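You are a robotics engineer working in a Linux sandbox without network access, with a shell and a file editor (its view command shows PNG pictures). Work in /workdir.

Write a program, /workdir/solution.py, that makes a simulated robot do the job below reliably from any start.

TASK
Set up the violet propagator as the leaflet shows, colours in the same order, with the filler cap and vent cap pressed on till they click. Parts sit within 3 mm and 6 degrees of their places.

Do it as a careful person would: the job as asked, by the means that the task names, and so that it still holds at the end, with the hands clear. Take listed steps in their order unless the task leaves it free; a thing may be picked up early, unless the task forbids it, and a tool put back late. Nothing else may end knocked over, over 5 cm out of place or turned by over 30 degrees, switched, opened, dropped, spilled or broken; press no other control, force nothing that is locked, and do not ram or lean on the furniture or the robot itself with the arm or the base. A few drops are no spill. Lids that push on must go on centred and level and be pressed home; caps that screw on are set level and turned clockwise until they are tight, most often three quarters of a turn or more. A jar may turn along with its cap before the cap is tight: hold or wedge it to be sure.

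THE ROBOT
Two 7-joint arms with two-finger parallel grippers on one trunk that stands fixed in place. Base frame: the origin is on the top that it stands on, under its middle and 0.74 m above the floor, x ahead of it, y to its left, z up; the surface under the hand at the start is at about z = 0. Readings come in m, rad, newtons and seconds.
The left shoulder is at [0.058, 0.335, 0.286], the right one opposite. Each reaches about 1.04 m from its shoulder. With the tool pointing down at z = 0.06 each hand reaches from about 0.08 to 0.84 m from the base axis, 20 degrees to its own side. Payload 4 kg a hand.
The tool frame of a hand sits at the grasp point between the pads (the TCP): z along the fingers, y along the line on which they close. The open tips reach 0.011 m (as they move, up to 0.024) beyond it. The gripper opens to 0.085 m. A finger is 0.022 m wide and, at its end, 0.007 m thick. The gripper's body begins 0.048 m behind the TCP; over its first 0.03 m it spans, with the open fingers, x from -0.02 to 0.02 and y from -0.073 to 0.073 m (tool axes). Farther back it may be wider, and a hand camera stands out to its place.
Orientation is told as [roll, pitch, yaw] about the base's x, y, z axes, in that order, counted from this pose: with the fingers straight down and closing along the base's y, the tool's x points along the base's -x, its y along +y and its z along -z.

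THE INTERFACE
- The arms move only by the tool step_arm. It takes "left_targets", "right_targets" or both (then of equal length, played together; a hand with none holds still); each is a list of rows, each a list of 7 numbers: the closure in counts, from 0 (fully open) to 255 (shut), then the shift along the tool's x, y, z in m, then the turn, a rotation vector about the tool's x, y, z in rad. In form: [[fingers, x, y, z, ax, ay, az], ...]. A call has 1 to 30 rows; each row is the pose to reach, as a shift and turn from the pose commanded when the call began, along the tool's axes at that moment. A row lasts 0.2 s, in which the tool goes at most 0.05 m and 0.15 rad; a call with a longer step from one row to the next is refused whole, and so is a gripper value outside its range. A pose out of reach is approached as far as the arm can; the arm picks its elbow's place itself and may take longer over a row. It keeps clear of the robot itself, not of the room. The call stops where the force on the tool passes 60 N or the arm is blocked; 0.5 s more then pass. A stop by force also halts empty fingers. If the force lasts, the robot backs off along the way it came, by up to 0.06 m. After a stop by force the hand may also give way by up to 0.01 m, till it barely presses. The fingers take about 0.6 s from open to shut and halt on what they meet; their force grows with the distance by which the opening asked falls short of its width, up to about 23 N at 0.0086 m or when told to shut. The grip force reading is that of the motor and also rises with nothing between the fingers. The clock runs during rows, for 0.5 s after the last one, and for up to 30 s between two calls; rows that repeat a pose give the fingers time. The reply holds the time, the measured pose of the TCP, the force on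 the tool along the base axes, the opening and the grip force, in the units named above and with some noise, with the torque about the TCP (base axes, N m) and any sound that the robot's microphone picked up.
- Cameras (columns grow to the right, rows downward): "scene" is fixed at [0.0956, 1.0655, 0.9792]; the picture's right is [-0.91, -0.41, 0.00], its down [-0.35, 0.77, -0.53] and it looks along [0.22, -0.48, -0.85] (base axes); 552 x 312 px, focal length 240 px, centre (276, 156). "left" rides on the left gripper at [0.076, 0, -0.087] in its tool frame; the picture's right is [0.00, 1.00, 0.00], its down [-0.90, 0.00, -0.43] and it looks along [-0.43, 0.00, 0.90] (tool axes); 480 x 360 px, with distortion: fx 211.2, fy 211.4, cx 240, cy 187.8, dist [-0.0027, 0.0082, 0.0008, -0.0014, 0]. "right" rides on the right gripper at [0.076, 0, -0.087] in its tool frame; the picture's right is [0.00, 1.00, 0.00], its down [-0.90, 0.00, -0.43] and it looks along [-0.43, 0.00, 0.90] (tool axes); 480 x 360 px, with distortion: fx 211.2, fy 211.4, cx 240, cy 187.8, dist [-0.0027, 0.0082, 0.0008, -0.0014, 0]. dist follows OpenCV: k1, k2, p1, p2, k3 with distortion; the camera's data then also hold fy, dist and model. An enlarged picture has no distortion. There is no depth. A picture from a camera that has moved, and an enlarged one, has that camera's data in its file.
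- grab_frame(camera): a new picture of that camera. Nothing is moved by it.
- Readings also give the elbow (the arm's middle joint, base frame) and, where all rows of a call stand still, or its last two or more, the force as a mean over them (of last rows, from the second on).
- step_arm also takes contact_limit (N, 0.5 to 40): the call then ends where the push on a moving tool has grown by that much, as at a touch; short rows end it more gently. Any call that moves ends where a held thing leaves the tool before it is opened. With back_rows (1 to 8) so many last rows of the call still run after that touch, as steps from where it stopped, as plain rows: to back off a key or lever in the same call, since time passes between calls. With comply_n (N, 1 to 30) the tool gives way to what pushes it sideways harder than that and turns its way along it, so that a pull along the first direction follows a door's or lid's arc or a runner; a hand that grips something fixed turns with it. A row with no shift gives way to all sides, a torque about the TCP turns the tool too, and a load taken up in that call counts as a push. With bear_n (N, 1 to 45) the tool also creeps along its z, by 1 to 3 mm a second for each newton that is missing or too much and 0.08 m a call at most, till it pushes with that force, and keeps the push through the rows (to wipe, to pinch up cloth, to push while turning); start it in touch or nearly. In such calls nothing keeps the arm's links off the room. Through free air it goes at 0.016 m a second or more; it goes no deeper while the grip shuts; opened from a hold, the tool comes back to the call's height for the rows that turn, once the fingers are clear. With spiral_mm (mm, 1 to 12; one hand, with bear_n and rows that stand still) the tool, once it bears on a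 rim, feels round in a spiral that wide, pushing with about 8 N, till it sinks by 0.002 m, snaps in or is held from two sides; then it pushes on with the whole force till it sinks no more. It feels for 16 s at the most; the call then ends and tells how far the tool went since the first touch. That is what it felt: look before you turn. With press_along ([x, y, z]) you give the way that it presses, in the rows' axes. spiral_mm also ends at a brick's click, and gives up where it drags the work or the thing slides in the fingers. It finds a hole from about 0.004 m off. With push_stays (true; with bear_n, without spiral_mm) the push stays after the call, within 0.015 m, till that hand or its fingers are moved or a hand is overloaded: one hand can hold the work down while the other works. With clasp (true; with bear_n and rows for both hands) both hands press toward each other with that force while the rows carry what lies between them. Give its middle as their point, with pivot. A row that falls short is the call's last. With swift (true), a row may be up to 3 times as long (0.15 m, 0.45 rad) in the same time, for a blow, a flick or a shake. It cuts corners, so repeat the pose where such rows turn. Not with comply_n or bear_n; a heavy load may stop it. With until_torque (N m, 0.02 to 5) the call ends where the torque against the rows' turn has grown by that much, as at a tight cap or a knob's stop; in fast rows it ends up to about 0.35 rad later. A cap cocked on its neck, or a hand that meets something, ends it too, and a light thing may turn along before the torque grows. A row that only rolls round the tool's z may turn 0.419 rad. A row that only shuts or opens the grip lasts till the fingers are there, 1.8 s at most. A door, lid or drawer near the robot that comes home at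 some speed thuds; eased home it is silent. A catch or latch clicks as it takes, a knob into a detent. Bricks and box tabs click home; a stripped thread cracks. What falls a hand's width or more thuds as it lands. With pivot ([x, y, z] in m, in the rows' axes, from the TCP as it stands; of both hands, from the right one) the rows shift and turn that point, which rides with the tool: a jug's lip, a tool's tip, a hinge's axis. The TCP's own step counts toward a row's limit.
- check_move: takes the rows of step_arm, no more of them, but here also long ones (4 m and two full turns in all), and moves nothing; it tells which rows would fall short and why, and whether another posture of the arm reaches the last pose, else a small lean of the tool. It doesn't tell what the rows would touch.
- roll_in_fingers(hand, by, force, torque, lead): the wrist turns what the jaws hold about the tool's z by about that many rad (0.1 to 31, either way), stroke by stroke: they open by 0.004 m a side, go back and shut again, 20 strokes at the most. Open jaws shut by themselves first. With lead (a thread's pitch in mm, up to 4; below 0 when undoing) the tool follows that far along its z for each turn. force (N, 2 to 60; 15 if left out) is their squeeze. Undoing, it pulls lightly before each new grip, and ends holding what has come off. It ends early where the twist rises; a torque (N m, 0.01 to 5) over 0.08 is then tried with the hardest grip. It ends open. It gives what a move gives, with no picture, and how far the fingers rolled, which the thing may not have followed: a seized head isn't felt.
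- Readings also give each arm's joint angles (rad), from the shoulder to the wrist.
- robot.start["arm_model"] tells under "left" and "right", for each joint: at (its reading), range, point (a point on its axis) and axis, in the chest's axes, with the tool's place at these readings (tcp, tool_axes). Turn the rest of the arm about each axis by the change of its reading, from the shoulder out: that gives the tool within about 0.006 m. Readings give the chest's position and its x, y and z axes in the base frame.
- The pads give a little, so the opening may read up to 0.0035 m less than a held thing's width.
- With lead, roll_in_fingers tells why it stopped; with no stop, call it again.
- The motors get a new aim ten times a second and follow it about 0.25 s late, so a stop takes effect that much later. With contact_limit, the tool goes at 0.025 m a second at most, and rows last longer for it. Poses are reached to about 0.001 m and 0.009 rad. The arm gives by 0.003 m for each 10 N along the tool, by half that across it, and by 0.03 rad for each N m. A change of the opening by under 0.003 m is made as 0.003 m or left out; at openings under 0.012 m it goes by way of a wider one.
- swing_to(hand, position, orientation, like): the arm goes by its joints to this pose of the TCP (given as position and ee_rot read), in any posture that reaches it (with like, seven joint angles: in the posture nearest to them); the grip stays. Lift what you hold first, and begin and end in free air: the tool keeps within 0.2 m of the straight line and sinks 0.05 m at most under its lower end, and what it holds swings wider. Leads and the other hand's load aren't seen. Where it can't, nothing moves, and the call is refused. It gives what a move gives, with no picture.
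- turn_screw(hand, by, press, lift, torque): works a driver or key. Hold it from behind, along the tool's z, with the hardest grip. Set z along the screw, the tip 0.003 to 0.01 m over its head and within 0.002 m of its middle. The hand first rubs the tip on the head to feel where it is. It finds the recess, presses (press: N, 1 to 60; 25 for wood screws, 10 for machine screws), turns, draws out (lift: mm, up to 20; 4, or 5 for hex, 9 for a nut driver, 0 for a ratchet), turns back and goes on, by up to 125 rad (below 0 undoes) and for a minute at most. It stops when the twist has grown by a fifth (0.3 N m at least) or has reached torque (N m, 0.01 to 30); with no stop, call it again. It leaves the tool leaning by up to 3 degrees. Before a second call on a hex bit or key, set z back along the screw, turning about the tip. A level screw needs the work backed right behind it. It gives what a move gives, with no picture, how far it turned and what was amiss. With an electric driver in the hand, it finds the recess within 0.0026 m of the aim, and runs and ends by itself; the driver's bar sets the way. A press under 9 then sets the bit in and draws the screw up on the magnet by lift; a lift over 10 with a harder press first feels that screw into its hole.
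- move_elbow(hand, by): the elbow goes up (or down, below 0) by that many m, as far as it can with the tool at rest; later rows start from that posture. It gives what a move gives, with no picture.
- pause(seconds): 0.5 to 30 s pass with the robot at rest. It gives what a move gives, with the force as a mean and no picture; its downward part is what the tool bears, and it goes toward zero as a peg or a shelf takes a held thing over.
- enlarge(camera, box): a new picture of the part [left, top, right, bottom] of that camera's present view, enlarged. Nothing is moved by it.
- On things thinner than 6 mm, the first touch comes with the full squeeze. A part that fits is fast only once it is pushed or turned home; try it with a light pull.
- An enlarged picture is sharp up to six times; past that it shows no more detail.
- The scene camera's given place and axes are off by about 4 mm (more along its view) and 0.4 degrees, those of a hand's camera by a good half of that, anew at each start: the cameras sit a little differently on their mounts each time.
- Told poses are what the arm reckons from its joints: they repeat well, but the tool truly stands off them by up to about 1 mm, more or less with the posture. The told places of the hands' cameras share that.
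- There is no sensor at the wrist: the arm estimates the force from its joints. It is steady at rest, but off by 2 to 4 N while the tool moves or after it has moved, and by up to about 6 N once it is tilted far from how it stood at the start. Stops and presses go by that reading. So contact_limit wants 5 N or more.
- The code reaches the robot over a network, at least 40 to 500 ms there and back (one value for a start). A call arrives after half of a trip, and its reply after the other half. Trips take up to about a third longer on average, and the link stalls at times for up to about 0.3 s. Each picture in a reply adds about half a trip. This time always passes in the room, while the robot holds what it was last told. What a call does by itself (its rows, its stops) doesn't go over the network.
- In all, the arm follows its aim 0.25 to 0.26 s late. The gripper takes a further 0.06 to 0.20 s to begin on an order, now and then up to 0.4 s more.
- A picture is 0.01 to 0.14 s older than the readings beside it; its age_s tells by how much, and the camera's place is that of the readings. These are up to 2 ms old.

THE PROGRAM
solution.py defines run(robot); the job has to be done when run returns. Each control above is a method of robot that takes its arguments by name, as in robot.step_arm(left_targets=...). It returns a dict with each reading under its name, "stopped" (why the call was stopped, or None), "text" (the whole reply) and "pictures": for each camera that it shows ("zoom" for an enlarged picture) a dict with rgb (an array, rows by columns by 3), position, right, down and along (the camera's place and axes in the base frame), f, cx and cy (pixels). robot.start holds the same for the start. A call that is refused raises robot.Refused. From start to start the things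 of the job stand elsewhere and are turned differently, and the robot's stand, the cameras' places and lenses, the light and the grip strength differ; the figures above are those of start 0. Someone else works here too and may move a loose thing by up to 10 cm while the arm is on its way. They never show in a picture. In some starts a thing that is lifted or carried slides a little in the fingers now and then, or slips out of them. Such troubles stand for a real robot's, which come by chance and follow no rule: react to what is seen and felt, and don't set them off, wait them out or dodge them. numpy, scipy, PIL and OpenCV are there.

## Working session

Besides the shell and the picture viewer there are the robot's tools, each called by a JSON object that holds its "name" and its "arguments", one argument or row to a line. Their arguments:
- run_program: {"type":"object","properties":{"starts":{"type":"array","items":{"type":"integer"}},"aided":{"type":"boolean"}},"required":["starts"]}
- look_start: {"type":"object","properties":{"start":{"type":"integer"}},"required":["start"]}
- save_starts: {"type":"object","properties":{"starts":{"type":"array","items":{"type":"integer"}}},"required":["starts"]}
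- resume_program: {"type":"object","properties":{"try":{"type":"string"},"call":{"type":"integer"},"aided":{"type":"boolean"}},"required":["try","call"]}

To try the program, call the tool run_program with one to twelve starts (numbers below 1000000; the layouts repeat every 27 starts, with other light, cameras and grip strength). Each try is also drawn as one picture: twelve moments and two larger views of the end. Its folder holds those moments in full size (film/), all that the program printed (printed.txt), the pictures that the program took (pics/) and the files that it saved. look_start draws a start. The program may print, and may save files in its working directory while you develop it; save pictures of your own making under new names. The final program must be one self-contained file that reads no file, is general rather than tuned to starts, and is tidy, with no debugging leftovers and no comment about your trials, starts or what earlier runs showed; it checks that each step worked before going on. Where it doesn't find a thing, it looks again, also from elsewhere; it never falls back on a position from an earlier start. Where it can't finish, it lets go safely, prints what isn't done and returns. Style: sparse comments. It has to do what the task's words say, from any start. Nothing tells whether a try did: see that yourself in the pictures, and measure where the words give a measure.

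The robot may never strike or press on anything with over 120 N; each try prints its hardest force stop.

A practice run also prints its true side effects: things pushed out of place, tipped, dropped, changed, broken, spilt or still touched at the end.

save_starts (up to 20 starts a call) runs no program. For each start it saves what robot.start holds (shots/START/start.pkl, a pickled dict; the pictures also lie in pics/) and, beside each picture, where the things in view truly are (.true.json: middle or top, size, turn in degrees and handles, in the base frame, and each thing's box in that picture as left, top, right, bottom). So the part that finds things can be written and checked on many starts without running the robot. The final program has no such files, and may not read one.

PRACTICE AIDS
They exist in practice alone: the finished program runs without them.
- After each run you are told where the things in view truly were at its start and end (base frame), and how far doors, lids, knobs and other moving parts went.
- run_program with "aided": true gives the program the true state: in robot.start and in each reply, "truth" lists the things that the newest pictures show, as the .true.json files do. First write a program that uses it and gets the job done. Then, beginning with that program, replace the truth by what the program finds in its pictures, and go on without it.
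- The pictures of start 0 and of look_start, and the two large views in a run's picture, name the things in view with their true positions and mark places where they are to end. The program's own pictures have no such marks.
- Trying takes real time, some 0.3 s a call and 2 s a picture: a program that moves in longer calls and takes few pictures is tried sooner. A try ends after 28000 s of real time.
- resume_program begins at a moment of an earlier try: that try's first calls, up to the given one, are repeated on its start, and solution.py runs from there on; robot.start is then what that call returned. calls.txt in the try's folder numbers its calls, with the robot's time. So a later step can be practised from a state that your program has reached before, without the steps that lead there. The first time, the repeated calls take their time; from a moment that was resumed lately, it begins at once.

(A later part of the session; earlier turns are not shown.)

```bash
cd /workdir; cat src/f_job*
```

```text
# ---------------------------------------------------------------- the job

NUDGES = np.array([(0, 0), (0, 0), (0, 2), (0, -2), (2, 0), (-2, 0), (0, 4), (0, -4)])


def awkward(pose):
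    """What it costs to have the hand lean like this."""
    pitch = np.arcsin(np.clip(pose[2, 0], -1, 1))
    return 0.9 * abs(pitch) + pitch ** 2 - 0.35 * pitch + 6 * abs(pose[2, 1]) if pose[2, 2] < -0.5 else np.inf


def unlike(yaws):
    """A dislike of poses that face the same way as these."""
    return lambda pose: sum(2 * max(0, np.cos(yaw_of(pose) - yaw)) for yaw in yaws)


def abeam(thing, sine):
    """A dislike of poses from which a thing's long side is not seen at this slant."""
    def dislike(pose):
        sight = apply(inv(thing.pose) @ pose, MOUNT[:3, 3]) - thing.shape.middle
        return (4 * abs(sine * norm(sight) - abs(sight[1])) + 2 * abs(sight[0])) / norm(sight)
    return dislike


class Job:
    """The left arm does the work; the right one helps with what is out of its reach."""

    def __init__(self, robot):
        self.scene, self.troubles = Scene(), (Trouble, robot.Refused)
        self.arms = self.left, self.right = Arm(robot, "left"), Arm(robot, "right")
        self.sweeps = 0
        for arm in self.arms:
            self.scene.visited += [arm.body(arm.joints)[:, :2], ring(*arm.kin.shoulder[:2] / MM, 200, 0)[:, :2]]

    def other(self, arm):
        return self.right if arm is self.left else self.left

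    def room(self, arm, *left_out):
        """The arm's room while the other one is parked."""
        other = self.other(arm)
        return Room(self.scene, arm, other.body(other.kin.posture(self.parking(other))), left_out + (arm.held,))

    def parking(self, arm):
        bearing = 1.1 * (arm is self.left)
        return tool(arm.kin.around(bearing, 0.22, 0.45), bearing + np.pi + np.copysign(1.5, arm.kin.side))

    def park(self, arm):
        if gap(arm.pose, self.parking(arm)) > 0.02:
            other = self.other(arm)
            Room(self.scene, arm, other.body(other.joints), [arm.held]).travel(self.parking(arm))

    def face(self, arm, point, distance, *dislikes):
        self.park(self.other(arm))
        room = self.room(arm)
        room.travel(room.viewpoint(point, distance, dislikes))

    # ------------------------------------------------------------ finding things

    def sweep(self):
        """Pictures from all round the left arm's foot, each time from other places."""
        arm, views = self.left, []
        self.park(self.right)
        bearings = np.radians([95, 63, 31, -1, -30, -58]) - 0.2 * (self.sweeps % 2)
        stops = [(bearing, 0.05) for bearing in np.linspace(bearings[-1], bearings[0], 5)]
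        for bearing, pitch in stops + [(bearing, 0.75) for bearing in bearings]:
            pose = tool(arm.kin.around(bearing, 0.31 - 0.05 * (self.sweeps % 3), 0.36), bearing + np.pi, pitch)
            self.scene.visited.append(apply(pose, hand_points(85)[::50])[:, :2])
            try:
                self.room(arm).travel(pose)
                views.append(arm.look())
            except self.troubles:
                self.scene.visited.pop()
        self.sweeps += 1
        return views

    def survey(self):
        views = self.sweep()
        self.left.learn_table(views)
        self.right.learn_table([self.right.look()])
        bases = [cone(*arm.kin.shoulder[:2] / MM, 55, 0, 55, 340) for arm in self.arms]
        if not self.scene.take_stock(views, bases):
            self.scene.take_stock(views + self.sweep(), bases)

    def calibrate(self, arm):
        """Fits the camera's seat on the hand to views of the holder from three sides."""
        holder, views, yaws = self.scene["holder"], [], []
        for _ in range(3):
            self.face(arm, holder.middle, 0.22, unlike(yaws))
            yaws.append(yaw_of(arm.pose))
            views += arm.look_over([apply(holder.pose, rect(0, 0, 75, 45, 40))])
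            if self.follow(holder, views[-2:]) > 8 * MM and len(yaws) > 1:
                raise Trouble("the holder has moved while it was measured")
        fit = Fit(HOLDER, holder.colour, holder.pose, (0.02, 0.02, 0.2 * MM, 0.001, 0.001, 0.2),
                  self.scene.blockers(holder, holder.pose), slid(holder.stance, holder.pose))
        fit.refine(views, np.geomspace(6 * MM, 0.5 * MM, 8), arm.camera)
        self.scene.place(holder, fit.pose)
        arm.camera.fitted = True

    def find_front(self):
        """Turns the trough's frame so that its white plate is on the -y side."""
        trough = self.scene["trough"]
        self.face(self.left, trough.middle, 0.3, abeam(trough, 0.7))
        view = self.left.look(trough.corners)
        self.follow(trough, [view])
        if apply(inv(trough.pose), view.eye)[1] > 0:
            trough.pose = trough.pose @ flat(0, 0, 0, np.pi)
        wall = np.mgrid[-80:81:4, -60.5:-60, 15:28:3].reshape(3, -1).T * MM
        wall = wall[view.shows(apply(trough.pose, wall), self.scene.blockers(trough, trough.pose))]
        light, aside = view.at(view.tint.mean(2), apply(trough.pose, wall)), np.abs(wall[:, 0])
        plate, beside = light[aside < 0.025], light[aside > 0.045]
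        if min(len(plate), len(beside)) < 10:
            raise Trouble("the trough's wall is hidden")
        if np.median(plate) < np.median(beside) + 0.4:
            trough.pose = trough.pose @ flat(0, 0, 0, np.pi)

    def read_labels(self):
        """Looks at the row of labels from the side, to tell which stands where."""
        scene, stand = self.scene, self.scene["stand"]
        if stand.pose is not None:
            self.face(self.left, stand.middle + UP * 0.03, 0.25, abeam(stand, 0.65))
            if scene.search_labels([self.left.look(apply(stand.pose, rect(0, 0, 140, 50, 40)))], stand.middle, 0.2):
                return
        scene.search_labels(self.sweep(), WORKPLACE, 0.85)
        raise Trouble("the labels were not where they seemed to be")

    def follow(self, thing, views):
        """Measures a thing afresh in a whole view and enlarged ones; gives how far it has moved."""
        scene, before = self.scene, thing.pose
        if thing.slotted:
            stand = scene.measure(scene["stand"], views)
            if thing.rides and stand.score > 0.2:
                scene.place(scene["stand"], stand.pose)
            fit = scene.refit(thing, views[1:], 3 * MM)
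        else:
            fit = scene.measure(thing, views)
        if fit.score < 0.08:
            raise Lost(scene["trough"] if thing.done else thing)
        if thing.slotted:
            thing.pose = fit.pose
        else:
            scene.place(thing, thing.nearest(fit.pose))
        return gap(before, thing.pose)

    def look_around(self, arm, thing, centre):
        """Looks for a thing about centre till close views from two more sides bear it out; gives its fit."""
        views, yaws, fit, agreed = [], [], None, 0
        while len(views) < (6 if fit else 3):
            spot, close = fit.middle if fit else centre, bool(fit)
            dislikes = [unlike(yaws[-2:])] + ([abeam(thing, 0.7)] if self.scene.load(thing) else [])
            self.face(arm, spot, 0.16 + 0.4 * thing.shape.length if close else 0.34, *dislikes)
            yaws.append(yaw_of(arm.pose))
            views.append(arm.look(spot + (0.03 + thing.shape.length / 2) * CUBE if close else None, past_load=True))
            fits = [fit for fit in self.scene.search(thing, views, centre, 0.3, thing.upset) if fit.score > 0.02]
            fit = max(fits, key=lambda fit: fit.score / (0.04 + norm(fit.middle - centre) ** 2), default=None)
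            agreed = agreed + 1 if close and fit and norm(fit.middle - spot) < 0.04 else 0
            if agreed >= 2 and fit.score > 0.035:
                return fit
        return None

    def seek(self, thing):
        """Looks for a thing about its last place, and then wherever a sweep shows its like."""
        scene = self.scene

        def centres():
            if thing.pose is not None:
                yield thing.middle * (1, 1, 0)
            for fit in scene.search(thing, self.sweep(), WORKPLACE, 0.85, thing.upset)[:3]:
                yield fit.middle

        for arm in self.arms:
            if arm.held and arm.held.shape.length > LABEL.length:
                self.put_down(arm)
        for centre in centres():
            for arm in self.arms[::-1] if self.right.held else self.arms:
                with suppress(NoWay):
                    if not (fit := self.look_around(arm, thing, centre)):
                        break
                    thing.stance = fit.rest
                    if thing.shape is LABEL and not thing.slotted:
                        thing.rides = None
                    scene.place(thing, thing.nearest(fit.pose) if thing.rides and thing.pose is not None else fit.pose)
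                    scene.clutter = [spot for spot in scene.clutter if norm(spot - thing.middle[:2]) > 0.045]
                    return
        thing.upset = bool(thing.support) and not thing.done
        raise Trouble(f"the {thing.name} is nowhere to be seen")

    # ------------------------------------------------------------ choosing a way

    @staticmethod
    def options(room, thing, hold, pose, grasp, lift):
        """Costs, postures and poses of the tool at which it can have this grasp of a part at pose."""
        widths = np.array([0, 6 * MM]) + hold.width * MM
        for angle in thing.alike:
            hand = pose @ flat(0, 0, 0, angle) @ grasp
            if awkward(hand) < 3 and room.arm.kin.spans(hand):
                cost, joints = room.rate(hand, widths, lift)
                if cost < np.inf:
                    yield cost + awkward(hand), joints, hand

    def open_places(self, thing):
        """A few poses on the free table for each way in which the part can rest there."""
        room, places = self.room(self.left, thing), np.array(self.scene.places)
        spots = sorted(((a + b) / 2 for a, b in itertools.combinations_with_replacement(places, 2)),
                       key=lambda spot: abs(norm(spot - self.left.kin.shoulder[:2]) - 0.38))
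        for stance in thing.stances[thing.shape is LABEL:]:
            for yaw in ROUND[::3] if thing.turns(stance) else (0,):
                poses = []
                for margin, spot in itertools.product((55, 25), spots):
                    pose = flat(*spot, 0, yaw) @ stance
                    if (len(poses) < 4 and all(gap(pose, other) > 0.12 for other in poses)
                            and room.free(apply(pose, thing.shape.skin[::20]) * (1, 1, 0) + UP * MM, margin, 0)):
                        poses.append(pose)
                yield from poses

    def stopovers(self, thing):
        """Places on the table, each with what it costs to get the part on from there to its seat."""
        poses = [self.scene.seat(thing), *self.open_places(thing)]
        rooms = [self.room(arm, thing) for arm in self.arms]
        costs = np.array([[dislike / 2 + min((cost for cost, *_ in self.options(room, thing, hold, pose, grasp, 0.06)),
                                             default=np.inf)
                           for room in rooms for hold, grasp, dislike in thing.grasps] for pose in poses])
        onward = dijkstra((costs[:, None] + costs).min(2) + 3, indices=0)
        return [(onward[k], poses[k]) for k in np.argsort(onward)[1:]]

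    def best_grasp(self, arm, thing, goals):
        """The cost, the hold and the tool's pose on the part by which an arm best takes it to one of the goals."""
        room, best = self.room(arm, thing), (np.inf, None, None)
        bounds = [goals[0][0] + dislike + sum(min(awkward(pose @ flat(0, 0, 0, angle) @ grasp) for angle in thing.alike)
                                              for pose in [thing.pose] + [goals[0][1]] * (len(goals) == 1))
                  for _, grasp, dislike in thing.grasps]
        for k in np.argsort(bounds):
            if bounds[k] >= best[0]:
                break
            hold, grasp, dislike = thing.grasps[k]
            picks = list(self.options(room, thing, hold, thing.pose, grasp, 0.06))
            puts = [(cost + onward, joints) for onward, goal in goals if picks and bounds[k] + onward - goals[0][0] < best[0]
                    for cost, joints, _ in self.options(room, thing, hold, goal, grasp, thing.clear * MM)]
            for (pick_cost, start, pick), (put_cost, end) in itertools.product(picks, puts):
                cost = dislike + pick_cost + put_cost + 0.15 * abs(end[6] - start[6]) + 0.08 * abs(start[6] - arm.joints[6])
                if cost < best[0]:
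                    best = cost, hold, inv(thing.pose) @ pick
        return best

    def plan(self, thing):
        """The arm, the hold and the tool's pose on the part: straight to its seat, or else by a stopover."""
        for straight in (True, False):
            goals = [(0, self.scene.seat(thing))] if straight else self.stopovers(thing)
            choices = [(*self.best_grasp(arm, thing, goals), arm) for arm in self.arms if goals]
            for cost, hold, grasp, arm in sorted(choices, key=lambda entry: entry[0] + 2.5 * (entry[3] is self.right)):
                with suppress(NoWay):
                    if cost < np.inf and self.room(arm, thing).route(shifted(thing.pose @ grasp, UP * 0.06)):
                        return arm, hold, grasp
        thing.lost = True
        raise Trouble(f"no hand can get at the {thing.name}")

    def way_to(self, arm, room, goal):
        """The tool's pose at which the held part is at goal, or None."""
        thing = arm.held
        options = self.options(room, thing, thing.hold, goal, inv(arm.grip), thing.clear * MM)
        best = min(options, key=lambda entry: entry[0] + 0.15 * abs(entry[1][6] - arm.joints[6]), default=None)
        return best and best[2]

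    # ------------------------------------------------------------ taking a part

    def approach(self, thing):
        """Brings an open hand over the part; gives the arm and the tool's pose on the part."""
        for _ in range(4):
            arm, thing.hold, grasp = self.plan(thing)
            self.park(self.other(arm))
            if not arm.camera.fitted:
                with suppress(NoWay):
                    self.calibrate(arm)
            room, width = self.room(arm, thing), thing.hold.width * MM
            arm.open_to(next((width + extra for extra in (0.02, 0.014, 0.01)
                              if room.rate(thing.pose @ grasp, [width + extra], 0)[0] < 3), width + 0.006))
            self.room(arm).travel(shifted(thing.pose @ grasp, UP * thing.overhead))
            if self.follow(thing, arm.look_over([thing.handle])) < 8 * MM:
                return arm, grasp
        raise Trouble(f"the {thing.name} does not stay in one place")

    def take(self, thing):
        arm, grasp = self.approach(thing)
        spread, target, hold, thing.upset = arm.width, thing.pose @ grasp, thing.hold, True
        arm.go(shifted(target, UP * (thing.overhead - 0.012)))
        arm.go(target, 0.005, contact_limit=8)
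        view = arm.look(thing.handle)
        fit = self.scene.refit(thing, [view], 4 * MM)
        moved = norm(apply(fit.pose, hold.point) - apply(thing.pose, hold.point))
        if gap(arm.pose, target) < 3 * MM and moved < 4 * MM and fit.score > 0.04:
            arm.open_to(0)
        if not hold.fits(arm.width):
            arm.open_to(spread)
            arm.rise(thing.overhead)
            raise Lost(thing)
        arm.held, arm.grip, thing.rides, thing.held = thing, inv(view.tool) @ fit.pose, None, True
        if thing.shape is LABEL:
            pinch = frame(apply(arm.grip, hold.point))
            square = frame(rotation=turn(np.cross(arm.grip[:3, :3] @ grasp[:3, 1], (0, 1, 0))))
            arm.grip = pinch @ square @ inv(pinch) @ arm.grip
        arm.grip[1, 3] -= apply(arm.grip, hold.point)[1]
        arm.rise(0.035, 0.008)
        thing.pose = arm.pose @ arm.grip
        self.check_grip(arm, [arm.look(thing.corners)], 3)
        return arm

    def check_grip(self, arm, views, doubt=1):
        """Measures how the held part sits in the fingers, and whether it has slid down in them."""
        thing, hand = arm.held, views[-1].tool
        pose, give = hand @ arm.grip, np.array(thing.hold.give)
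        fit, slipped = (self.scene.fit(thing, pose, views, reach, give, pose, axes=hand, pivot=thing.hold.point)
                        for reach, give in ((doubt * MM, doubt * give), (7 * MM, 3 * give + (0, 0, 5 * MM, 0, 0, 0))))
        if slipped.score > 1.3 * fit.score + 0.05 and slipped.strayed()[2] < 1.5 * MM:
            fit = slipped
        arm.grip, thing.pose = inv(hand) @ fit.pose, fit.pose

    # ------------------------------------------------------------ setting it in

    def focus(self, arm, thing):
        """The spots at which the held part and its seat are seen best."""
        shape, seat, held = thing.shape, self.scene.seat(thing), arm.pose @ arm.grip
        if shape.length > 0.2:
            ends = [rect(side * (shape.high[0] / MM - 10), 0, 20, 62, 0) for side in (-1, 1)]
            seat = shifted(seat, UP * thing.entry * MM) @ flat(0, 0, 0, np.pi * (seat[:3, 0] @ held[:3, 0] < 0))
            top = UP * 0.04 * (shape is HOLDER)
            return [np.vstack([apply(held, end + top), apply(seat, end)]) for end in ends] + [thing.handle]
        around = apply(seat, shape.corners + np.sign(shape.corners) * (0.012, 0.012, 0))
        return [np.vstack([around[around[:, 2] < seat[2, 3] + (thing.entry + 2) * MM], apply(held, shape.corners)])]

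    def check_support(self, thing, views, reach):
        """Measures what the part goes on; gives whether that is there."""
        scene, support = self.scene, self.scene[thing.support]
        if support.shape is DOME:
            fit = scene.fit(support, support.pose, views, 7 * MM, (4 * MM, 4 * MM) + KNOWN[2:], shape=NECK)
        else:
            fit = scene.fit(support, support.pose, views, reach, KNOWN)
        there = fit.support > (0.5 if support.shape is DOME else 0.35)
        if there:
            scene.place(support, fit.pose)
        return there

    def bring(self, arm, thing):
        """Carries the part over its seat; gives the turn at which it is to go in, and the tool's pose."""
        scene = self.scene
        for _ in range(4):
            room = self.room(arm)
            target = self.way_to(arm, room, scene.seat(thing))
            if target is None:
                raise Trouble(f"the {thing.name} cannot be set in as it is held")
            turned = inv(scene.seat(thing)) @ target @ arm.grip
            room.travel(shifted(target, UP * thing.clear * MM))
            thing.pose = arm.pose @ arm.grip
            views = arm.look_over(self.focus(arm, thing))
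            self.check_grip(arm, views[1:])
            if thing.support == "dome" or self.follow(scene[thing.support], views) < 8 * MM:
                if not self.check_support(thing, views[1:], 1 * MM):
                    raise Lost(scene["trough"])
                return turned, views[-1].tool
        raise Trouble(f"the {thing.support} does not stay in one place")

    def line_up(self, arm, thing, nudge):
        """Steps down to just over the seat, correcting by what the camera shows; gives the height left."""
        turned, hand = self.bring(arm, thing)
        foot = thing.shape.corners[thing.shape.corners[:, 2] < thing.shape.low[2] + 1 * MM]
        for attempt in range(7):
            seat = self.scene.seat(thing) @ flat(*nudge) @ turned
            off = apply(inv(seat) @ hand @ arm.grip, foot) - foot
            height, aside = off[:, 2].min(), np.abs(off[:, :2]).max(0)
            if height < (thing.entry + 6) * MM and np.all(aside < np.array(thing.play) * MM * (1 + attempt / 2)):
                return off[:, 2].mean()
            hover = 1.0 if (thing.entry + 2.7) * MM < height < (thing.entry + 7) * MM else 4.0
            step = inv(hand) @ shifted(seat, UP * (thing.entry + hover) * MM) @ inv(arm.grip)
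            if norm(turn_of(step)) > 0.2:
                break
            arm.step(step, 0.006)
            thing.pose = arm.pose @ arm.grip
            if thing.blind:
                views = [arm.look()]
            else:
                views = [arm.look(points) for points in self.focus(arm, thing)[:2]]
                self.check_grip(arm, views)
                self.check_support(thing, views, 2 * MM)
            hand = views[-1].tool
        raise Trouble(f"the {thing.name} cannot be lined up")

    @staticmethod
    def lower(arm, height):
        """Goes down till the hand or its load bears on something; gives the height that is left."""
        floor = arm.pose[2, 3] - height
        if height > 0.02:
            arm.rise(0.008 - height, 0.004, contact_limit=6)
        if not arm.stopped:
            arm.rise(floor - 8 * MM - arm.pose[2, 3], 0.0012, contact_limit=6)
        return arm.pose[2, 3] - floor

    @staticmethod
    def feel(arm):
        """Feels about on a rim till the load sinks in; gives how far it sank."""
        height = arm.pose[2, 3]
        arm.step(np.eye(4), rest=2, bear_n=10, spiral_mm=5, press_along=(-arm.pose[2, :3]).tolist())
        return height - arm.pose[2, 3]

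    @staticmethod
    def press(arm):
        """Presses down till a click is heard; gives whether it was."""
        for force in (30, 38):
            if not arm.clicked:
                arm.rise(-0.012, 0.0012, contact_limit=force)
        return arm.clicked

    @staticmethod
    def release(arm):
        arm.rise(arm.let_go().overhead, 0.01)

    def put_down(self, arm):
        thing, room, height = arm.held, self.room(arm), arm.held.clear * MM
        for _, goal in self.stopovers(thing):
            target = self.way_to(arm, room, goal)
            if target is not None:
                room.travel(shifted(target, UP * height))
                left = self.lower(arm, height)
                if left < 0.01:
                    thing.stance = goal
                    return self.release(arm)
                arm.rise(height - left)
        raise Trouble(f"there is no place for the {thing.name}")

    def sink(self, arm, thing):
        """Lowers the part till it bears in its seat; where it meets the seat's edge, it is tried again."""
        for nudge in NUDGES[:3 if thing.blind else None] * thing.play * MM:
            left = self.lower(arm, self.line_up(arm, thing, nudge))
            astray = not -5 * MM < left < (thing.entry + 5) * MM
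            if thing.blind and not astray and left > thing.home * MM:
                left -= self.feel(arm)
            if left < thing.home * MM and not astray:
                return
            arm.rise(thing.clear * MM - left, 0.008)
            if astray:
                raise Lost(self.scene["trough"])
        self.scene["trough"].lost = True
        self.put_down(arm)
        raise Lost(thing)

    def set_in(self, arm, thing):
        scene, arm.clicked = self.scene, False
        self.sink(arm, thing)
        if thing.clicks:
            self.press(arm)
        self.release(arm)
        if thing.clicks and not arm.clicked:
            arm.open_to(0)
            self.lower(arm, 0.03)
            self.press(arm)
            arm.rise(0.03)
        if not (arm.clicked if thing.clicks else self.seated(arm, thing)):
            raise Lost(thing)
        thing.stance = flat(0, 0, scene[thing.support].stance[2, 3] + thing.seat[2] * MM)
        thing.pose = slid(thing.stance, thing.pose if thing.shape is DOME else scene.seat(thing))
        thing.rides, thing.done, thing.upset = "trough", True, False

    def seated(self, arm, thing):
        """Whether the part, now let go, sits in its place; if in doubt, seen from a second side."""
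        scene = self.scene
        for second in (False, True):
            if second:
                self.face(arm, thing.middle, 0.16 + 0.4 * thing.shape.length, unlike([yaw_of(arm.pose)]))
            thing.pose = thing.nearest(scene.seat(thing))
            views = [arm.look(thing.corners)] + [arm.look(thing.handle) for _ in range(thing.shape is DOME)]
            if thing.shape.length < 0.2:
                self.check_support(thing, views, 2 * MM)
            seat = thing.nearest(scene.seat(thing))
            fit = scene.fit(thing, seat, views, 3 * MM, SEATED, seat)
            proud = np.abs(apply(fit.pose, thing.shape.corners) - apply(seat, thing.shape.corners))[:, 2].max()
            if fit.score > 0.1 and norm(fit.strayed()[:2]) < 4 * MM and proud < 3.5 * MM and tilt_of(fit.pose) < 0.15:
                thing.pose = fit.pose
                return True
        return False

    def install(self, thing):
        """Takes a part to its seat, by way of the table if it has to be turned over or handed on."""
        for _ in range(4):
            arm = next((arm for arm in self.arms if arm.held), None) or self.take(thing)
            self.park(self.other(arm))
            if self.way_to(arm, self.room(arm), self.scene.seat(thing)) is not None:
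                return self.set_in(arm, thing)
            self.put_down(arm)
        raise Trouble(f"the {thing.name} cannot be brought to its place")

    # ------------------------------------------------------------ the whole

    def insist(self, step, *arguments):
        """Repeats a step till it works; whatever gets lost on the way is looked for first."""
        for _ in range(8):
            try:
                for thing in self.scene.things.values():
                    if thing.lost:
                        self.seek(thing)
                return step(*arguments)
            except self.troubles as trouble:
                print(f"Trying again: {trouble}.")
        raise Trouble("too many tries")

    def prepare(self):
        self.insist(self.survey)
        self.insist(self.calibrate, self.left)
        self.insist(self.find_front)
        self.insist(self.read_labels)

    def assemble(self):
        for thing in self.scene.things.values():
            if thing.support and not thing.done:
                self.insist(self.install, thing)

    def finish(self):
        """Puts down what is still held, takes the hands away and tells what is left."""
        for arm in self.arms:
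            with suppress(*self.troubles):
                if arm.held:
                    self.put_down(arm)
            with suppress(*self.troubles):
                if arm.held:
                    self.lower(arm, arm.pose[2, 3])
                    self.release(arm)
                self.park(arm)
        left = [thing.name for thing in self.scene.things.values() if thing.support and not thing.done]
        print(f"Not in place: {', '.join(left)}." if left else "The propagator is set up.")


def run(robot):
    job = Job(robot)
    try:
        with suppress(Trouble):
            job.prepare()
            job.assemble()
    finally:
        job.finish()
```

```bash
cd /workdir; cat src/a_base.py src/b_arm.py
```

```text
"""Sets up the violet propagator: holder, pots, labels, filler cap, dome, vent cap.

The hand cameras find the parts by colour and then fit their measured shapes to the
edges in the picture. Every part is measured again in the fingers, over its place and
after it is let go. Lengths are metres unless they are scaled by MM.
"""
import itertools
from contextlib import suppress
from dataclasses import dataclass
from functools import cache, cached_property, partial

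import cv2
import numpy as np
from scipy.linalg import block_diag
from scipy.ndimage import grey_dilation
from scipy.optimize import linear_sum_assignment
from scipy.sparse.csgraph import dijkstra
from scipy.spatial import ConvexHull
from scipy.spatial.distance import cdist
from scipy.spatial.transform import Rotation

MM = 1e-3
UP = np.array([0.0, 0.0, 1.0])
CUBE = np.array(list(itertools.product((-1, 1), repeat=3)))
TOOL_DOWN = np.diag([-1.0, 1.0, -1.0])
inv = np.linalg.inv
norm = np.linalg.norm


class Trouble(Exception):
    """A step did not work and has to be taken up again."""


class NoWay(Trouble):
    """An arm cannot get where it should."""


class Lost(Trouble):
    def __init__(self, thing):
        super().__init__(f"the {thing.name} is not where it was")
        thing.lost = True


# ---------------------------------------------------------------- geometry

def wrap(angle):
    return (angle + np.pi) % (2 * np.pi) - np.pi


def turn(vector):
    return cv2.Rodrigues(np.array(vector, float))[0]


def turn_of(matrix):
    return Rotation.from_matrix(matrix[:3, :3]).as_rotvec()


def frame(position=(0, 0, 0), rotation=np.eye(3)):
    pose = np.eye(4)
    pose[:3, :3], pose[:3, 3] = rotation, position
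    return pose


def twist(step):
    return frame(step[:3], turn(step[3:]))


def flat(x, y, z=0.0, yaw=0.0):
    return frame((x, y, z), turn(UP * yaw))


def tool(position, yaw, pitch=0.0):
    """A tool pose; a positive pitch points the fingers toward the camera's side."""
    return frame(position, turn(UP * yaw) @ turn((0, pitch, 0)) @ TOOL_DOWN)


def shifted(pose, by):
    return frame(by) @ pose


def apply(pose, points):
    return np.asarray(points) @ pose[:3, :3].T + pose[:3, 3]


def yaw_of(pose):
    return np.arctan2(-pose[0, 1], pose[1, 1])


def level(pose):
    return flat(*pose[:2, 3], 0, yaw_of(pose))


def slid(stance, pose):
    """The stance, shifted and turned on the table to lie as near to pose as it can."""
    return level(pose @ inv(stance)) @ stance


def tilt_of(pose):
    return np.arccos(np.clip(pose[2, 2], -1, 1))


def gap(a, b):
    return norm(a[:3, 3] - b[:3, 3])


# ---------------------------------------------------------------- shapes

def rect(x, y, half_x, half_y, z):
    return np.array([[x + i * half_x, y + j * half_y, z]
                     for i, j in ((-1, -1), (1, -1), (1, 1), (-1, 1))]) * MM


def ring(x, y, radius, z):
    angle = np.arange(32) * np.pi / 16
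    return np.c_[x + radius * np.cos(angle), y + radius * np.sin(angle), np.full(32, z)] * MM


class Solid:
    """A convex body between two outlines."""

    def __init__(self, low, high):
        n = len(low)
        i = np.arange(n)
        j = (i + 1) % n
        self.corners = v = np.vstack([low, high])
        normals = np.vstack([np.cross(v[j] - v[i], v[i + n] - v[i]),
                             np.cross(v[1] - v[0], v[n // 2] - v[0]),
                             np.cross(v[n + 1] - v[n], v[n + n // 2] - v[n])])
        on_face = np.vstack([low, low[:1], high[:1]])
        normals /= norm(normals, axis=1)[:, None]
        self.normals = normals * np.sign(np.sum(normals * (on_face - v.mean(0)), 1))[:, None]
        self.offsets = np.sum(self.normals * on_face, 1)
        self.outward = np.sign(v - v.mean(0))
        # Per edge: its two corners and its two faces.
        self.edges = np.vstack([np.c_[i, j, i, np.full(n, n)],
                                np.c_[i + n, j + n, i, np.full(n, n + 1)],
                                np.c_[j, j + n, i, j]])

    def surface(self, step):
        low, high = self.corners.min(0), self.corners.max(0)
        axes = [np.linspace(a, b, int((b - a) / step) + 2) for a, b in zip(low, high)]
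        grid = np.stack(np.meshgrid(*axes), -1).reshape(-1, 3)
        depths = grid @ self.normals.T - self.offsets
        depth = depths.max(1)
        return (grid - self.normals[depths.argmax(1)] * depth[:, None])[(depth < 1e-6) & (depth > -0.9 * step)]

    def distance(self, points):
        return (points @ self.normals.T - self.offsets).max(1)

    def entry(self, eye, points, grow=0.0):
        """At which part of the way from eye to each point the body is met; 1 where it is not."""
        rate = (points - eye) @ self.normals.T
        cross = (self.offsets + grow - self.normals @ eye) / np.where(rate == 0, 1e-12, rate)
        near = np.where(rate < 0, cross, 0).max(1)
        return np.where(near < np.where(rate >= 0, cross, 1).min(1), near, 1)


def box(x, y, half_x, half_y, low, high):
    return Solid(rect(x, y, half_x, half_y, low), rect(x, y, half_x, half_y, high))


def walls(half_x, half_y, thick, high):
    return [wall for side in (-1, 1) for wall in (box(0, side * (half_y - thick / 2), half_x, thick / 2, 0, high),
                                                  box(side * (half_x - thick / 2), 0, thick / 2, half_y, 0, high))]


def cone(x, y, low_radius, low, high_radius, high):
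    return Solid(ring(x, y, low_radius, low), ring(x, y, high_radius, high))


class Shape:
    """Solids, with lines drawn on their upper faces and round wells sunk into them."""

    def __init__(self, solids, lines=(), wells=(), bulk=None, glass=(), cover=None):
        self.solids, self.glass, self.wells = list(solids), list(glass), np.array(wells) * MM
        self.bulk = list(bulk or self.solids + self.glass)
        self.cover = list(cover or self.solids)
        rows = [np.hstack([s.corners[s.edges[:, 0]], s.corners[s.edges[:, 1]],
                           s.normals[s.edges[:, 2]], s.normals[s.edges[:, 3]]])
                for s in self.solids + self.glass]
        for line in list(lines) + [ring(x, y, radius, z) for x, y, radius, *ends in wells for z in ends]:
            up = np.tile(UP, (len(line), 1))
            rows.append(np.hstack([line, np.roll(line, -1, 0), up, -up]))
        self.start, self.end, self.face_a, self.face_b = np.hsplit(np.vstack(rows), 4)
        corners = np.vstack([s.corners for s in self.solids + self.glass])
        self.corners = corners[ConvexHull(corners).vertices]
        self.low, self.high = corners.min(0), corners.max(0)
        self.middle, self.length = (self.low + self.high) / 2, max(self.high - self.low)
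        self.skin = np.vstack([s.surface(self.length / 30) for s in self.bulk])

    def laid(self, about):
        """Its pose on the table when it is turned over by a rotation vector."""
        rotation = turn(about)
        return frame(-np.r_[(rotation @ self.middle)[:2], (self.corners @ rotation[2]).min()], rotation)

    def cast(self, eye, points, grow=0.0):
        """For rays from eye to the points: how far each gets, whether its point shows in a well,
        and whether it goes to a well's floor."""
        part = np.min([solid.entry(eye, points, grow) for solid in self.solids], 0)
        inside, ends = np.zeros((2, len(points)), bool)
        for *centre, radius, floor, top in self.wells:
            if eye[2] > top:
                slope = (points - eye)[:, :2] / np.minimum(points[:, 2:] - eye[2], -1e-9)
                deep, shallow = (norm(eye[:2] + slope * (z - eye[2]) - centre, axis=1) < radius for z in (floor, top))
                inside, ends = inside | shallow & (points[:, 2] > floor - 0.1 * MM), ends | shallow & deep
        return part, inside, ends

    def coloured(self, eye, points):
        """Whether the line of sight through each point meets the shape's own colour, and where."""
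        points = eye + 3 * (points - eye)
        part, _, ends = self.cast(eye, points)
        return (part < 1) & ~ends, eye + (points - eye) * part[:, None]

    def edge_points(self, eye, step):
        """Points on the edges that show from eye, with the edges' directions."""
        sight = eye - self.start
        front_a, front_b = np.sum(self.face_a * sight, 1) > 0, np.sum(self.face_b * sight, 1) > 0
        crease = np.sum(self.face_a * self.face_b, 1) < 0.9
        shown = np.flatnonzero((front_a != front_b) | (front_a & front_b & crease))
        span = (self.end - self.start)[shown]
        count = np.maximum(1, np.round(norm(span, axis=1) / step)).astype(int)
        part = np.concatenate([(np.arange(n) + 0.5) / n for n in count])
        span = np.repeat(span, count, 0)
        points = np.repeat(self.start[shown], count, 0) + span * part[:, None]
        reached, inside, _ = self.cast(eye, points, -0.1 * MM)
        shown = (reached == 1) | inside
        return points[shown], (span / norm(span, axis=1)[:, None])[shown]


# The kit, in mm. The trough's white plate and the holder's slots are on their -y sides.
ORDER = ("pink", "blue", "yellow", "purple")
PLACES_X, STAND_X = (-118, -48, 48, 118), (-60, -20, 20, 60)
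HOLE_Y, SLOT_Y, FILLER_Y = 14, -36.1, -34

WALLS = walls(168, 60, 2.8, 48)
TROUGH = Shape([box(0, 0, 168, 60, 0, 48)], [rect(0, 0, 165.5, 57.4, 48)], bulk=WALLS, cover=WALLS)
HOLDER = Shape([box(0, 0, 159, 50.9, 36.5, 40), box(0, 14, 3.8, 17.6, 40, 67.8),
                cone(0, FILLER_Y, 8, 40, 8, 46.7), cone(0, FILLER_Y, 8, 46.7, 6.9, 48.3)]
               + [box(x, SLOT_Y, 9.5, 4.6, 40, 52.1) for x in PLACES_X],
               [ring(0, FILLER_Y, 4.4, 48.3)] + [rect(x, SLOT_Y, 6.6, 1.6, 52.1) for x in PLACES_X],
               [(x, HOLE_Y, 23.8, 36.5, 40) for x in PLACES_X],
               bulk=[box(0, 0, 159, 51, 0, 40), box(0, 14, 4, 18, 40, 68)]
               + [box(x, SLOT_Y, 9.5, 4.6, 40, 52) for x in PLACES_X])
PLANTED = [cone(0, 0, 18.1, 0, 23, 33.6), cone(0, 0, 26, 33.6, 26, 49), cone(0, 0, 22, 49, 22, 74)]
POT = Shape(PLANTED[:2], wells=[(0, 0, 24.35, 45, 49)], bulk=PLANTED, cover=PLANTED)
LABEL = Shape([Solid(rect(0, 0, 4, 1, 0), rect(0, 0, 6, 1, 2.5)),
               box(0, 0, 6, 1, 2.5, 24), box(0, 0, 13, 1, 24, 44)])
ROW = Shape([box(x, 0, 13, 1.5, 24, 44) for x in STAND_X])
STAND = Shape([box(0, 0, 80, 20, 0, 8)] + [box(x, 0, 11, 5.5, 8, 22) for x in STAND_X],
              [rect(x, 0, 7, 1.8, 22) for x in STAND_X])
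FILLER = Shape([cone(0, 0, 11.8, 0, 11.8, 14.6), cone(0, 0, 11.8, 14.6, 10.5, 16)], [ring(0, 0, 8.4, 0)])
VENT = Shape([cone(0, 0, 19, 0, 19, 12), cone(0, 0, 19, 12, 18, 13)], [ring(0, 0, 14.9, 0)])
NECK = Shape([cone(0, 0, 17, 75.3, 17, 87.3), cone(0, 0, 14.5, 87.3, 14.5, 93.8),
              cone(0, 0, 14.5, 93.8, 13, 95.3)], wells=[(0, 0, 10.9, 75.3, 95.3)])
DOME = Shape(NECK.solids, [rect(0, 0, 161.5, 53.5, z) for z in (0, 10.5)], NECK.wells / MM,
             glass=[box(0, 0, 164, 56, 0, 10.5),
                    Solid(rect(0, 0, 161.5, 53.5, 10.5), rect(0, 0, 159.8, 52.1, 73.5))],
             cover=NECK.solids + walls(164, 56, 2.5, 10.5))
LEAN = np.tan(0.468)


def sheet(half):
    """A leaflet with its prop, from the middle of its foot."""
    return Solid(rect(0, 96.5, half / MM, 96.5, 0), rect(0, 163, half / MM, 30, 265))


# ---------------------------------------------------------------- the hand

MOUNT = frame((0.076, 0, -0.0874), np.array([[0, -0.9024, -0.431], [1, 0, 0], [0, -0.431, 0.9024]]))
OPEN = 85.2 * MM
MAST = [cone(0, 0, 56, 0, 56, 120), cone(-5, 0, 32, 120, 32, 1200)]


def tip_reach(width):
    """How far the finger tips stand beyond the TCP."""
    return min(24, np.sqrt(57.1 ** 2 - (width / MM / 2 - 4.9) ** 2) - 32) * MM


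@cache
def hand_solids(width):
    """The gripper, open by width in mm, in the tool frame; the first nine show in its own camera."""
    half, tip = width / 2, tip_reach(width * MM) / MM
    finger = [(11, half, half + 6.5, tip - 37, tip), (13.5, half + 6, half + 12, tip - 37, tip - 7),
              (18, half, half + 14, tip - 60, tip - 36), (15, half, half + 30, tip - 62, tip - 41)]
    solids = [box(0, side * (inner + outer) / 2, x, (outer - inner) / 2, back, front)
              for x, inner, outer, back, front in finger for side in (-1, 1)]
    return solids + [box(0, 0, 20, 60 + 0.3 * half, -95, -48), box(0, 0, 15, half / 2 + 48, -60, max(-47, tip - 60)),
                     box(0, 0, 38, 42, -170, -95), box(-43, 0, 14, 20, -116, -76),
                     box(81, 0, 21, 17, -118, -79), box(57, 0, 27, 47, -168, -138)]


@cache
def hand_points(width):
    return np.vstack([solid.surface((3 if k < 4 else 7) * MM) for k, solid in enumerate(hand_solids(width))])


# ---------------------------------------------------------------- the arms

class Kinematics:
    UPPER, FORE, HAND = 0.4208, 0.3143, 0.3095

    def __init__(self, model, chest):
        self.rest, self.range = np.array(model["at"]), np.array(model["range"])
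        self.points, self.axes = np.array(model["point"]) + chest, np.array(model["axis"])
        self.axes /= norm(self.axes, axis=1)[:, None]
        rotation = Rotation.from_matrix(np.array(model["tool_axes"]).T).as_matrix()
        self.tcp = frame(np.array(model["tcp"]) + chest, rotation)
        self.side = -np.sign(self.axes[0, 2])
        self.shoulder = np.r_[self.points[0, :2], self.points[1, 2]]

    def forward(self, joints):
        """The tool's pose, with a point on and the axis of each joint."""
        rotation, shift, points, axes = np.eye(3), np.zeros(3), [], []
        for point, axis, angle in zip(self.points, self.axes, joints - self.rest):
            points.append(rotation @ point + shift)
            axes.append(rotation @ axis)
            step = turn(axes[-1] * angle)
            rotation, shift = step @ rotation, step @ (shift - points[-1]) + points[-1]
        return frame(shift, rotation) @ self.tcp, np.array(points), np.array(axes)

    def wrist(self, pose):
        return pose[:3, 3] - pose[:3, 2] * self.HAND - self.shoulder

    def spans(self, pose):
        return 0.24 < norm(self.wrist(pose)) < self.UPPER + self.FORE - 0.008

    def posture(self, pose, margin=0.05):
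        """Joint angles that reach pose with the elbow up, or None."""
        if not self.spans(pose):
            return None
        finger, wrist, joints = pose[:3, 2], self.wrist(pose), np.zeros(7)
        far = norm(wrist)
        joints[0] = -self.side * np.arctan2(wrist[1], wrist[0])
        joints[1] = np.arccos(wrist[2] / far) - np.arccos(
            (far ** 2 + self.UPPER ** 2 - self.FORE ** 2) / (2 * far * self.UPPER))
        joints[3] = np.arccos((far ** 2 - self.UPPER ** 2 - self.FORE ** 2) / (2 * self.UPPER * self.FORE))
        axes = self.forward(joints)[2]
        fore = axes[4] * self.side
        roll = np.arctan2(finger @ axes[5], finger @ np.cross(axes[5], fore))
        bend = np.arccos(np.clip(finger @ fore, -1, 1))
        if abs(roll) > np.pi / 2:
            roll, bend = wrap(roll + np.pi), -bend
        joints[4:6] = roll * self.side, bend
        now, _, axes = self.forward(joints)
        joints[6] = np.arctan2(np.cross(now[:3, 0], pose[:3, 0]) @ axes[6], now[:3, 0] @ pose[:3, 0])
        free = [0, 1, 3, 4, 5, 6]
        for _ in range(12):
            now, points, axes = self.forward(joints)
            error = np.r_[pose[:3, 3] - now[:3, 3], 0.3 * turn_of(pose @ inv(now))]
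            if norm(error) < 1 * MM:
                joints = wrap(joints)
                inside = (joints > self.range[:, 0] + margin) & (joints < self.range[:, 1] - margin)
                return joints if inside.all() else None
            slope = np.vstack([np.cross(axes, now[:3, 3] - points).T, 0.3 * axes.T])[:, free]
            joints[free] += np.linalg.solve(slope.T @ slope + 1e-4 * np.eye(6), slope.T @ error)
        return None

    def spine(self, joints):
        """Points along the links, from the foot to the hand."""
        pose, points, _ = self.forward(joints)
        knots = [self.shoulder * (1, 1, 0), self.shoulder, points[3], points[5],
                 pose[:3, 3] - 0.15 * pose[:3, 2]]
        return np.vstack([np.linspace(a, b, 10) for a, b in zip(knots, knots[1:])])

    def bearing(self, position):
        return np.arctan2(position[1] - self.shoulder[1], position[0] - self.shoulder[0])

    def around(self, bearing, radius, z):
        return np.r_[self.shoulder[:2] + radius * np.array([np.cos(bearing), np.sin(bearing)]), z]


class Arm:
    def __init__(self, robot, name):
        self.robot, self.name = robot, name
        self.kin = Kinematics(robot.start["arm_model"][name], np.array(robot.start["chest position"]))
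        self.camera, self.closure, self.clicked = Camera(), 0, False
        self.held = self.grip = None
        self.note(robot.start)

    def note(self, reply):
        rotation = Rotation.from_euler("xyz", reply[f"{self.name}_ee_rot"]).as_matrix()
        self.pose = frame(reply[f"{self.name}_position"], rotation @ TOOL_DOWN)
        self.joints = np.array(reply[f"{self.name}_joint angles"])
        self.width = reply[f"{self.name}_gripper_width"]
        self.force = np.array(reply[f"{self.name}_wrist_force"])
        self.stopped, self.text = reply["stopped"], reply["text"]
        self.clicked |= "snap" in self.text or "click" in self.text

    def call(self, control, **arguments):
        """Makes a move; a stop is trouble unless it is the touch that was asked for."""
        self.note(getattr(self.robot, control)(**arguments))
        if self.dropped:
            raise Lost(self.let_go())
        if self.stopped and not arguments.keys() & {"contact_limit", "spiral_mm"}:
            raise Trouble(f"the {self.name} arm {self.stopped}")

    @property
    def dropped(self):
        return bool(self.held) and (not self.held.hold.fits(self.width) or "left the tool" in (self.stopped or ""))

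    def let_go(self):
        thing, self.held = self.held, None
        thing.pose, thing.held = self.pose @ self.grip, False
        self.open_to(thing.hold.width * MM + 6 * MM)
        return thing

    def step(self, delta, pace=0.02, rest=0, **options):
        """Moves straight by delta, given in the tool's axes, at most pace a row."""
        way = np.r_[delta[:3, 3], turn_of(delta)]
        count = int(np.clip(np.ceil(max(norm(way[:3]) / pace, norm(way[3:]) / 0.07)), 1, 30 - rest))
        rows = [[self.closure, *map(float, way * min(k / count, 1))] for k in range(1, count + rest + 1)]
        self.call("step_arm", **{f"{self.name}_targets": rows}, **options)

    def go(self, pose, pace=0.02, **options):
        self.step(inv(self.pose) @ pose, pace, **options)

    def rise(self, by, pace=0.02, **options):
        self.go(shifted(self.pose, UP * by), pace, **options)

    def swing(self, joints):
        pose = self.kin.forward(joints)[0]
        angles = Rotation.from_matrix(pose[:3, :3] @ TOOL_DOWN).as_euler("xyz")
        try:
            self.call("swing_to", hand=self.name, position=pose[:3, 3].tolist(), orientation=angles.tolist(),
                      like=joints.tolist())
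        except self.robot.Refused:
            for between in np.linspace(self.joints, joints, 5)[1:]:
                self.go(self.kin.forward(between)[0])

    def open_to(self, width):
        closure = round(np.interp(width / MM, (0, 4.4, 18.4, 52.4, 85.1), (255, 240, 200, 100, 0)))
        if closure != self.closure:
            self.closure = closure
            self.step(np.eye(4), rest=1)

    def look(self, points=None, past_load=False):
        """A picture from the hand's camera, enlarged about the points if there are any."""
        region = [0, 0, 480, 360]
        if points is not None:
            local = apply(inv(self.pose @ MOUNT @ self.camera.fix), points)
            pixels = np.clip(local[:, :2] / np.maximum(local[:, 2:], 0.02) * 211 + (240, 188), 0, (480, 360))
            half = np.clip(np.max((np.ptp(pixels, axis=0) / 2 + 12) / (4, 3)), 10, 60) * np.array([4, 3])
            middle = np.clip((pixels.min(0) + pixels.max(0)) / 2, half, (480, 360) - half)
            region = [int(round(x)) for x in (*(middle - half), *(middle + half))]
        view = View(self.robot.enlarge(camera=self.name, box=region)["pictures"]["zoom"], self.camera, self.width)
        if past_load and self.held:
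            self.held.pose = view.tool @ self.grip
            view.open = view.open & ~view.paint(self.held.shape.cover, self.held.pose, 2 * MM)
        return view

    def look_over(self, spots):
        """The whole view, and an enlarged one about each group of points."""
        return [self.look()] + [self.look(points) for points in spots]

    def learn_table(self, views):
        """Notes the colour that the table ahead of the arm has in its camera."""
        spots = np.mgrid[0.1:0.4:0.01, -0.3:0.3:0.01, 0:1].reshape(3, -1).T + self.kin.shoulder * (0, 1, 0)
        tints = np.vstack([view.at(view.tint, spots[view.shows(spots)]) for view in views])
        warmth = tints[:, 0] - tints[:, 2]
        self.camera.table = np.median(tints[warmth >= min(0.15, np.median(warmth))], 0)

    def body(self, joints, width=85):
        """A few points that stand for the arm and its hand."""
        pose = self.kin.forward(joints)[0]
        return np.vstack([self.kin.spine(joints), apply(pose, [(0, 0, -0.02), (0, 0, -0.08), (0.06, 0, -0.11)])])
```

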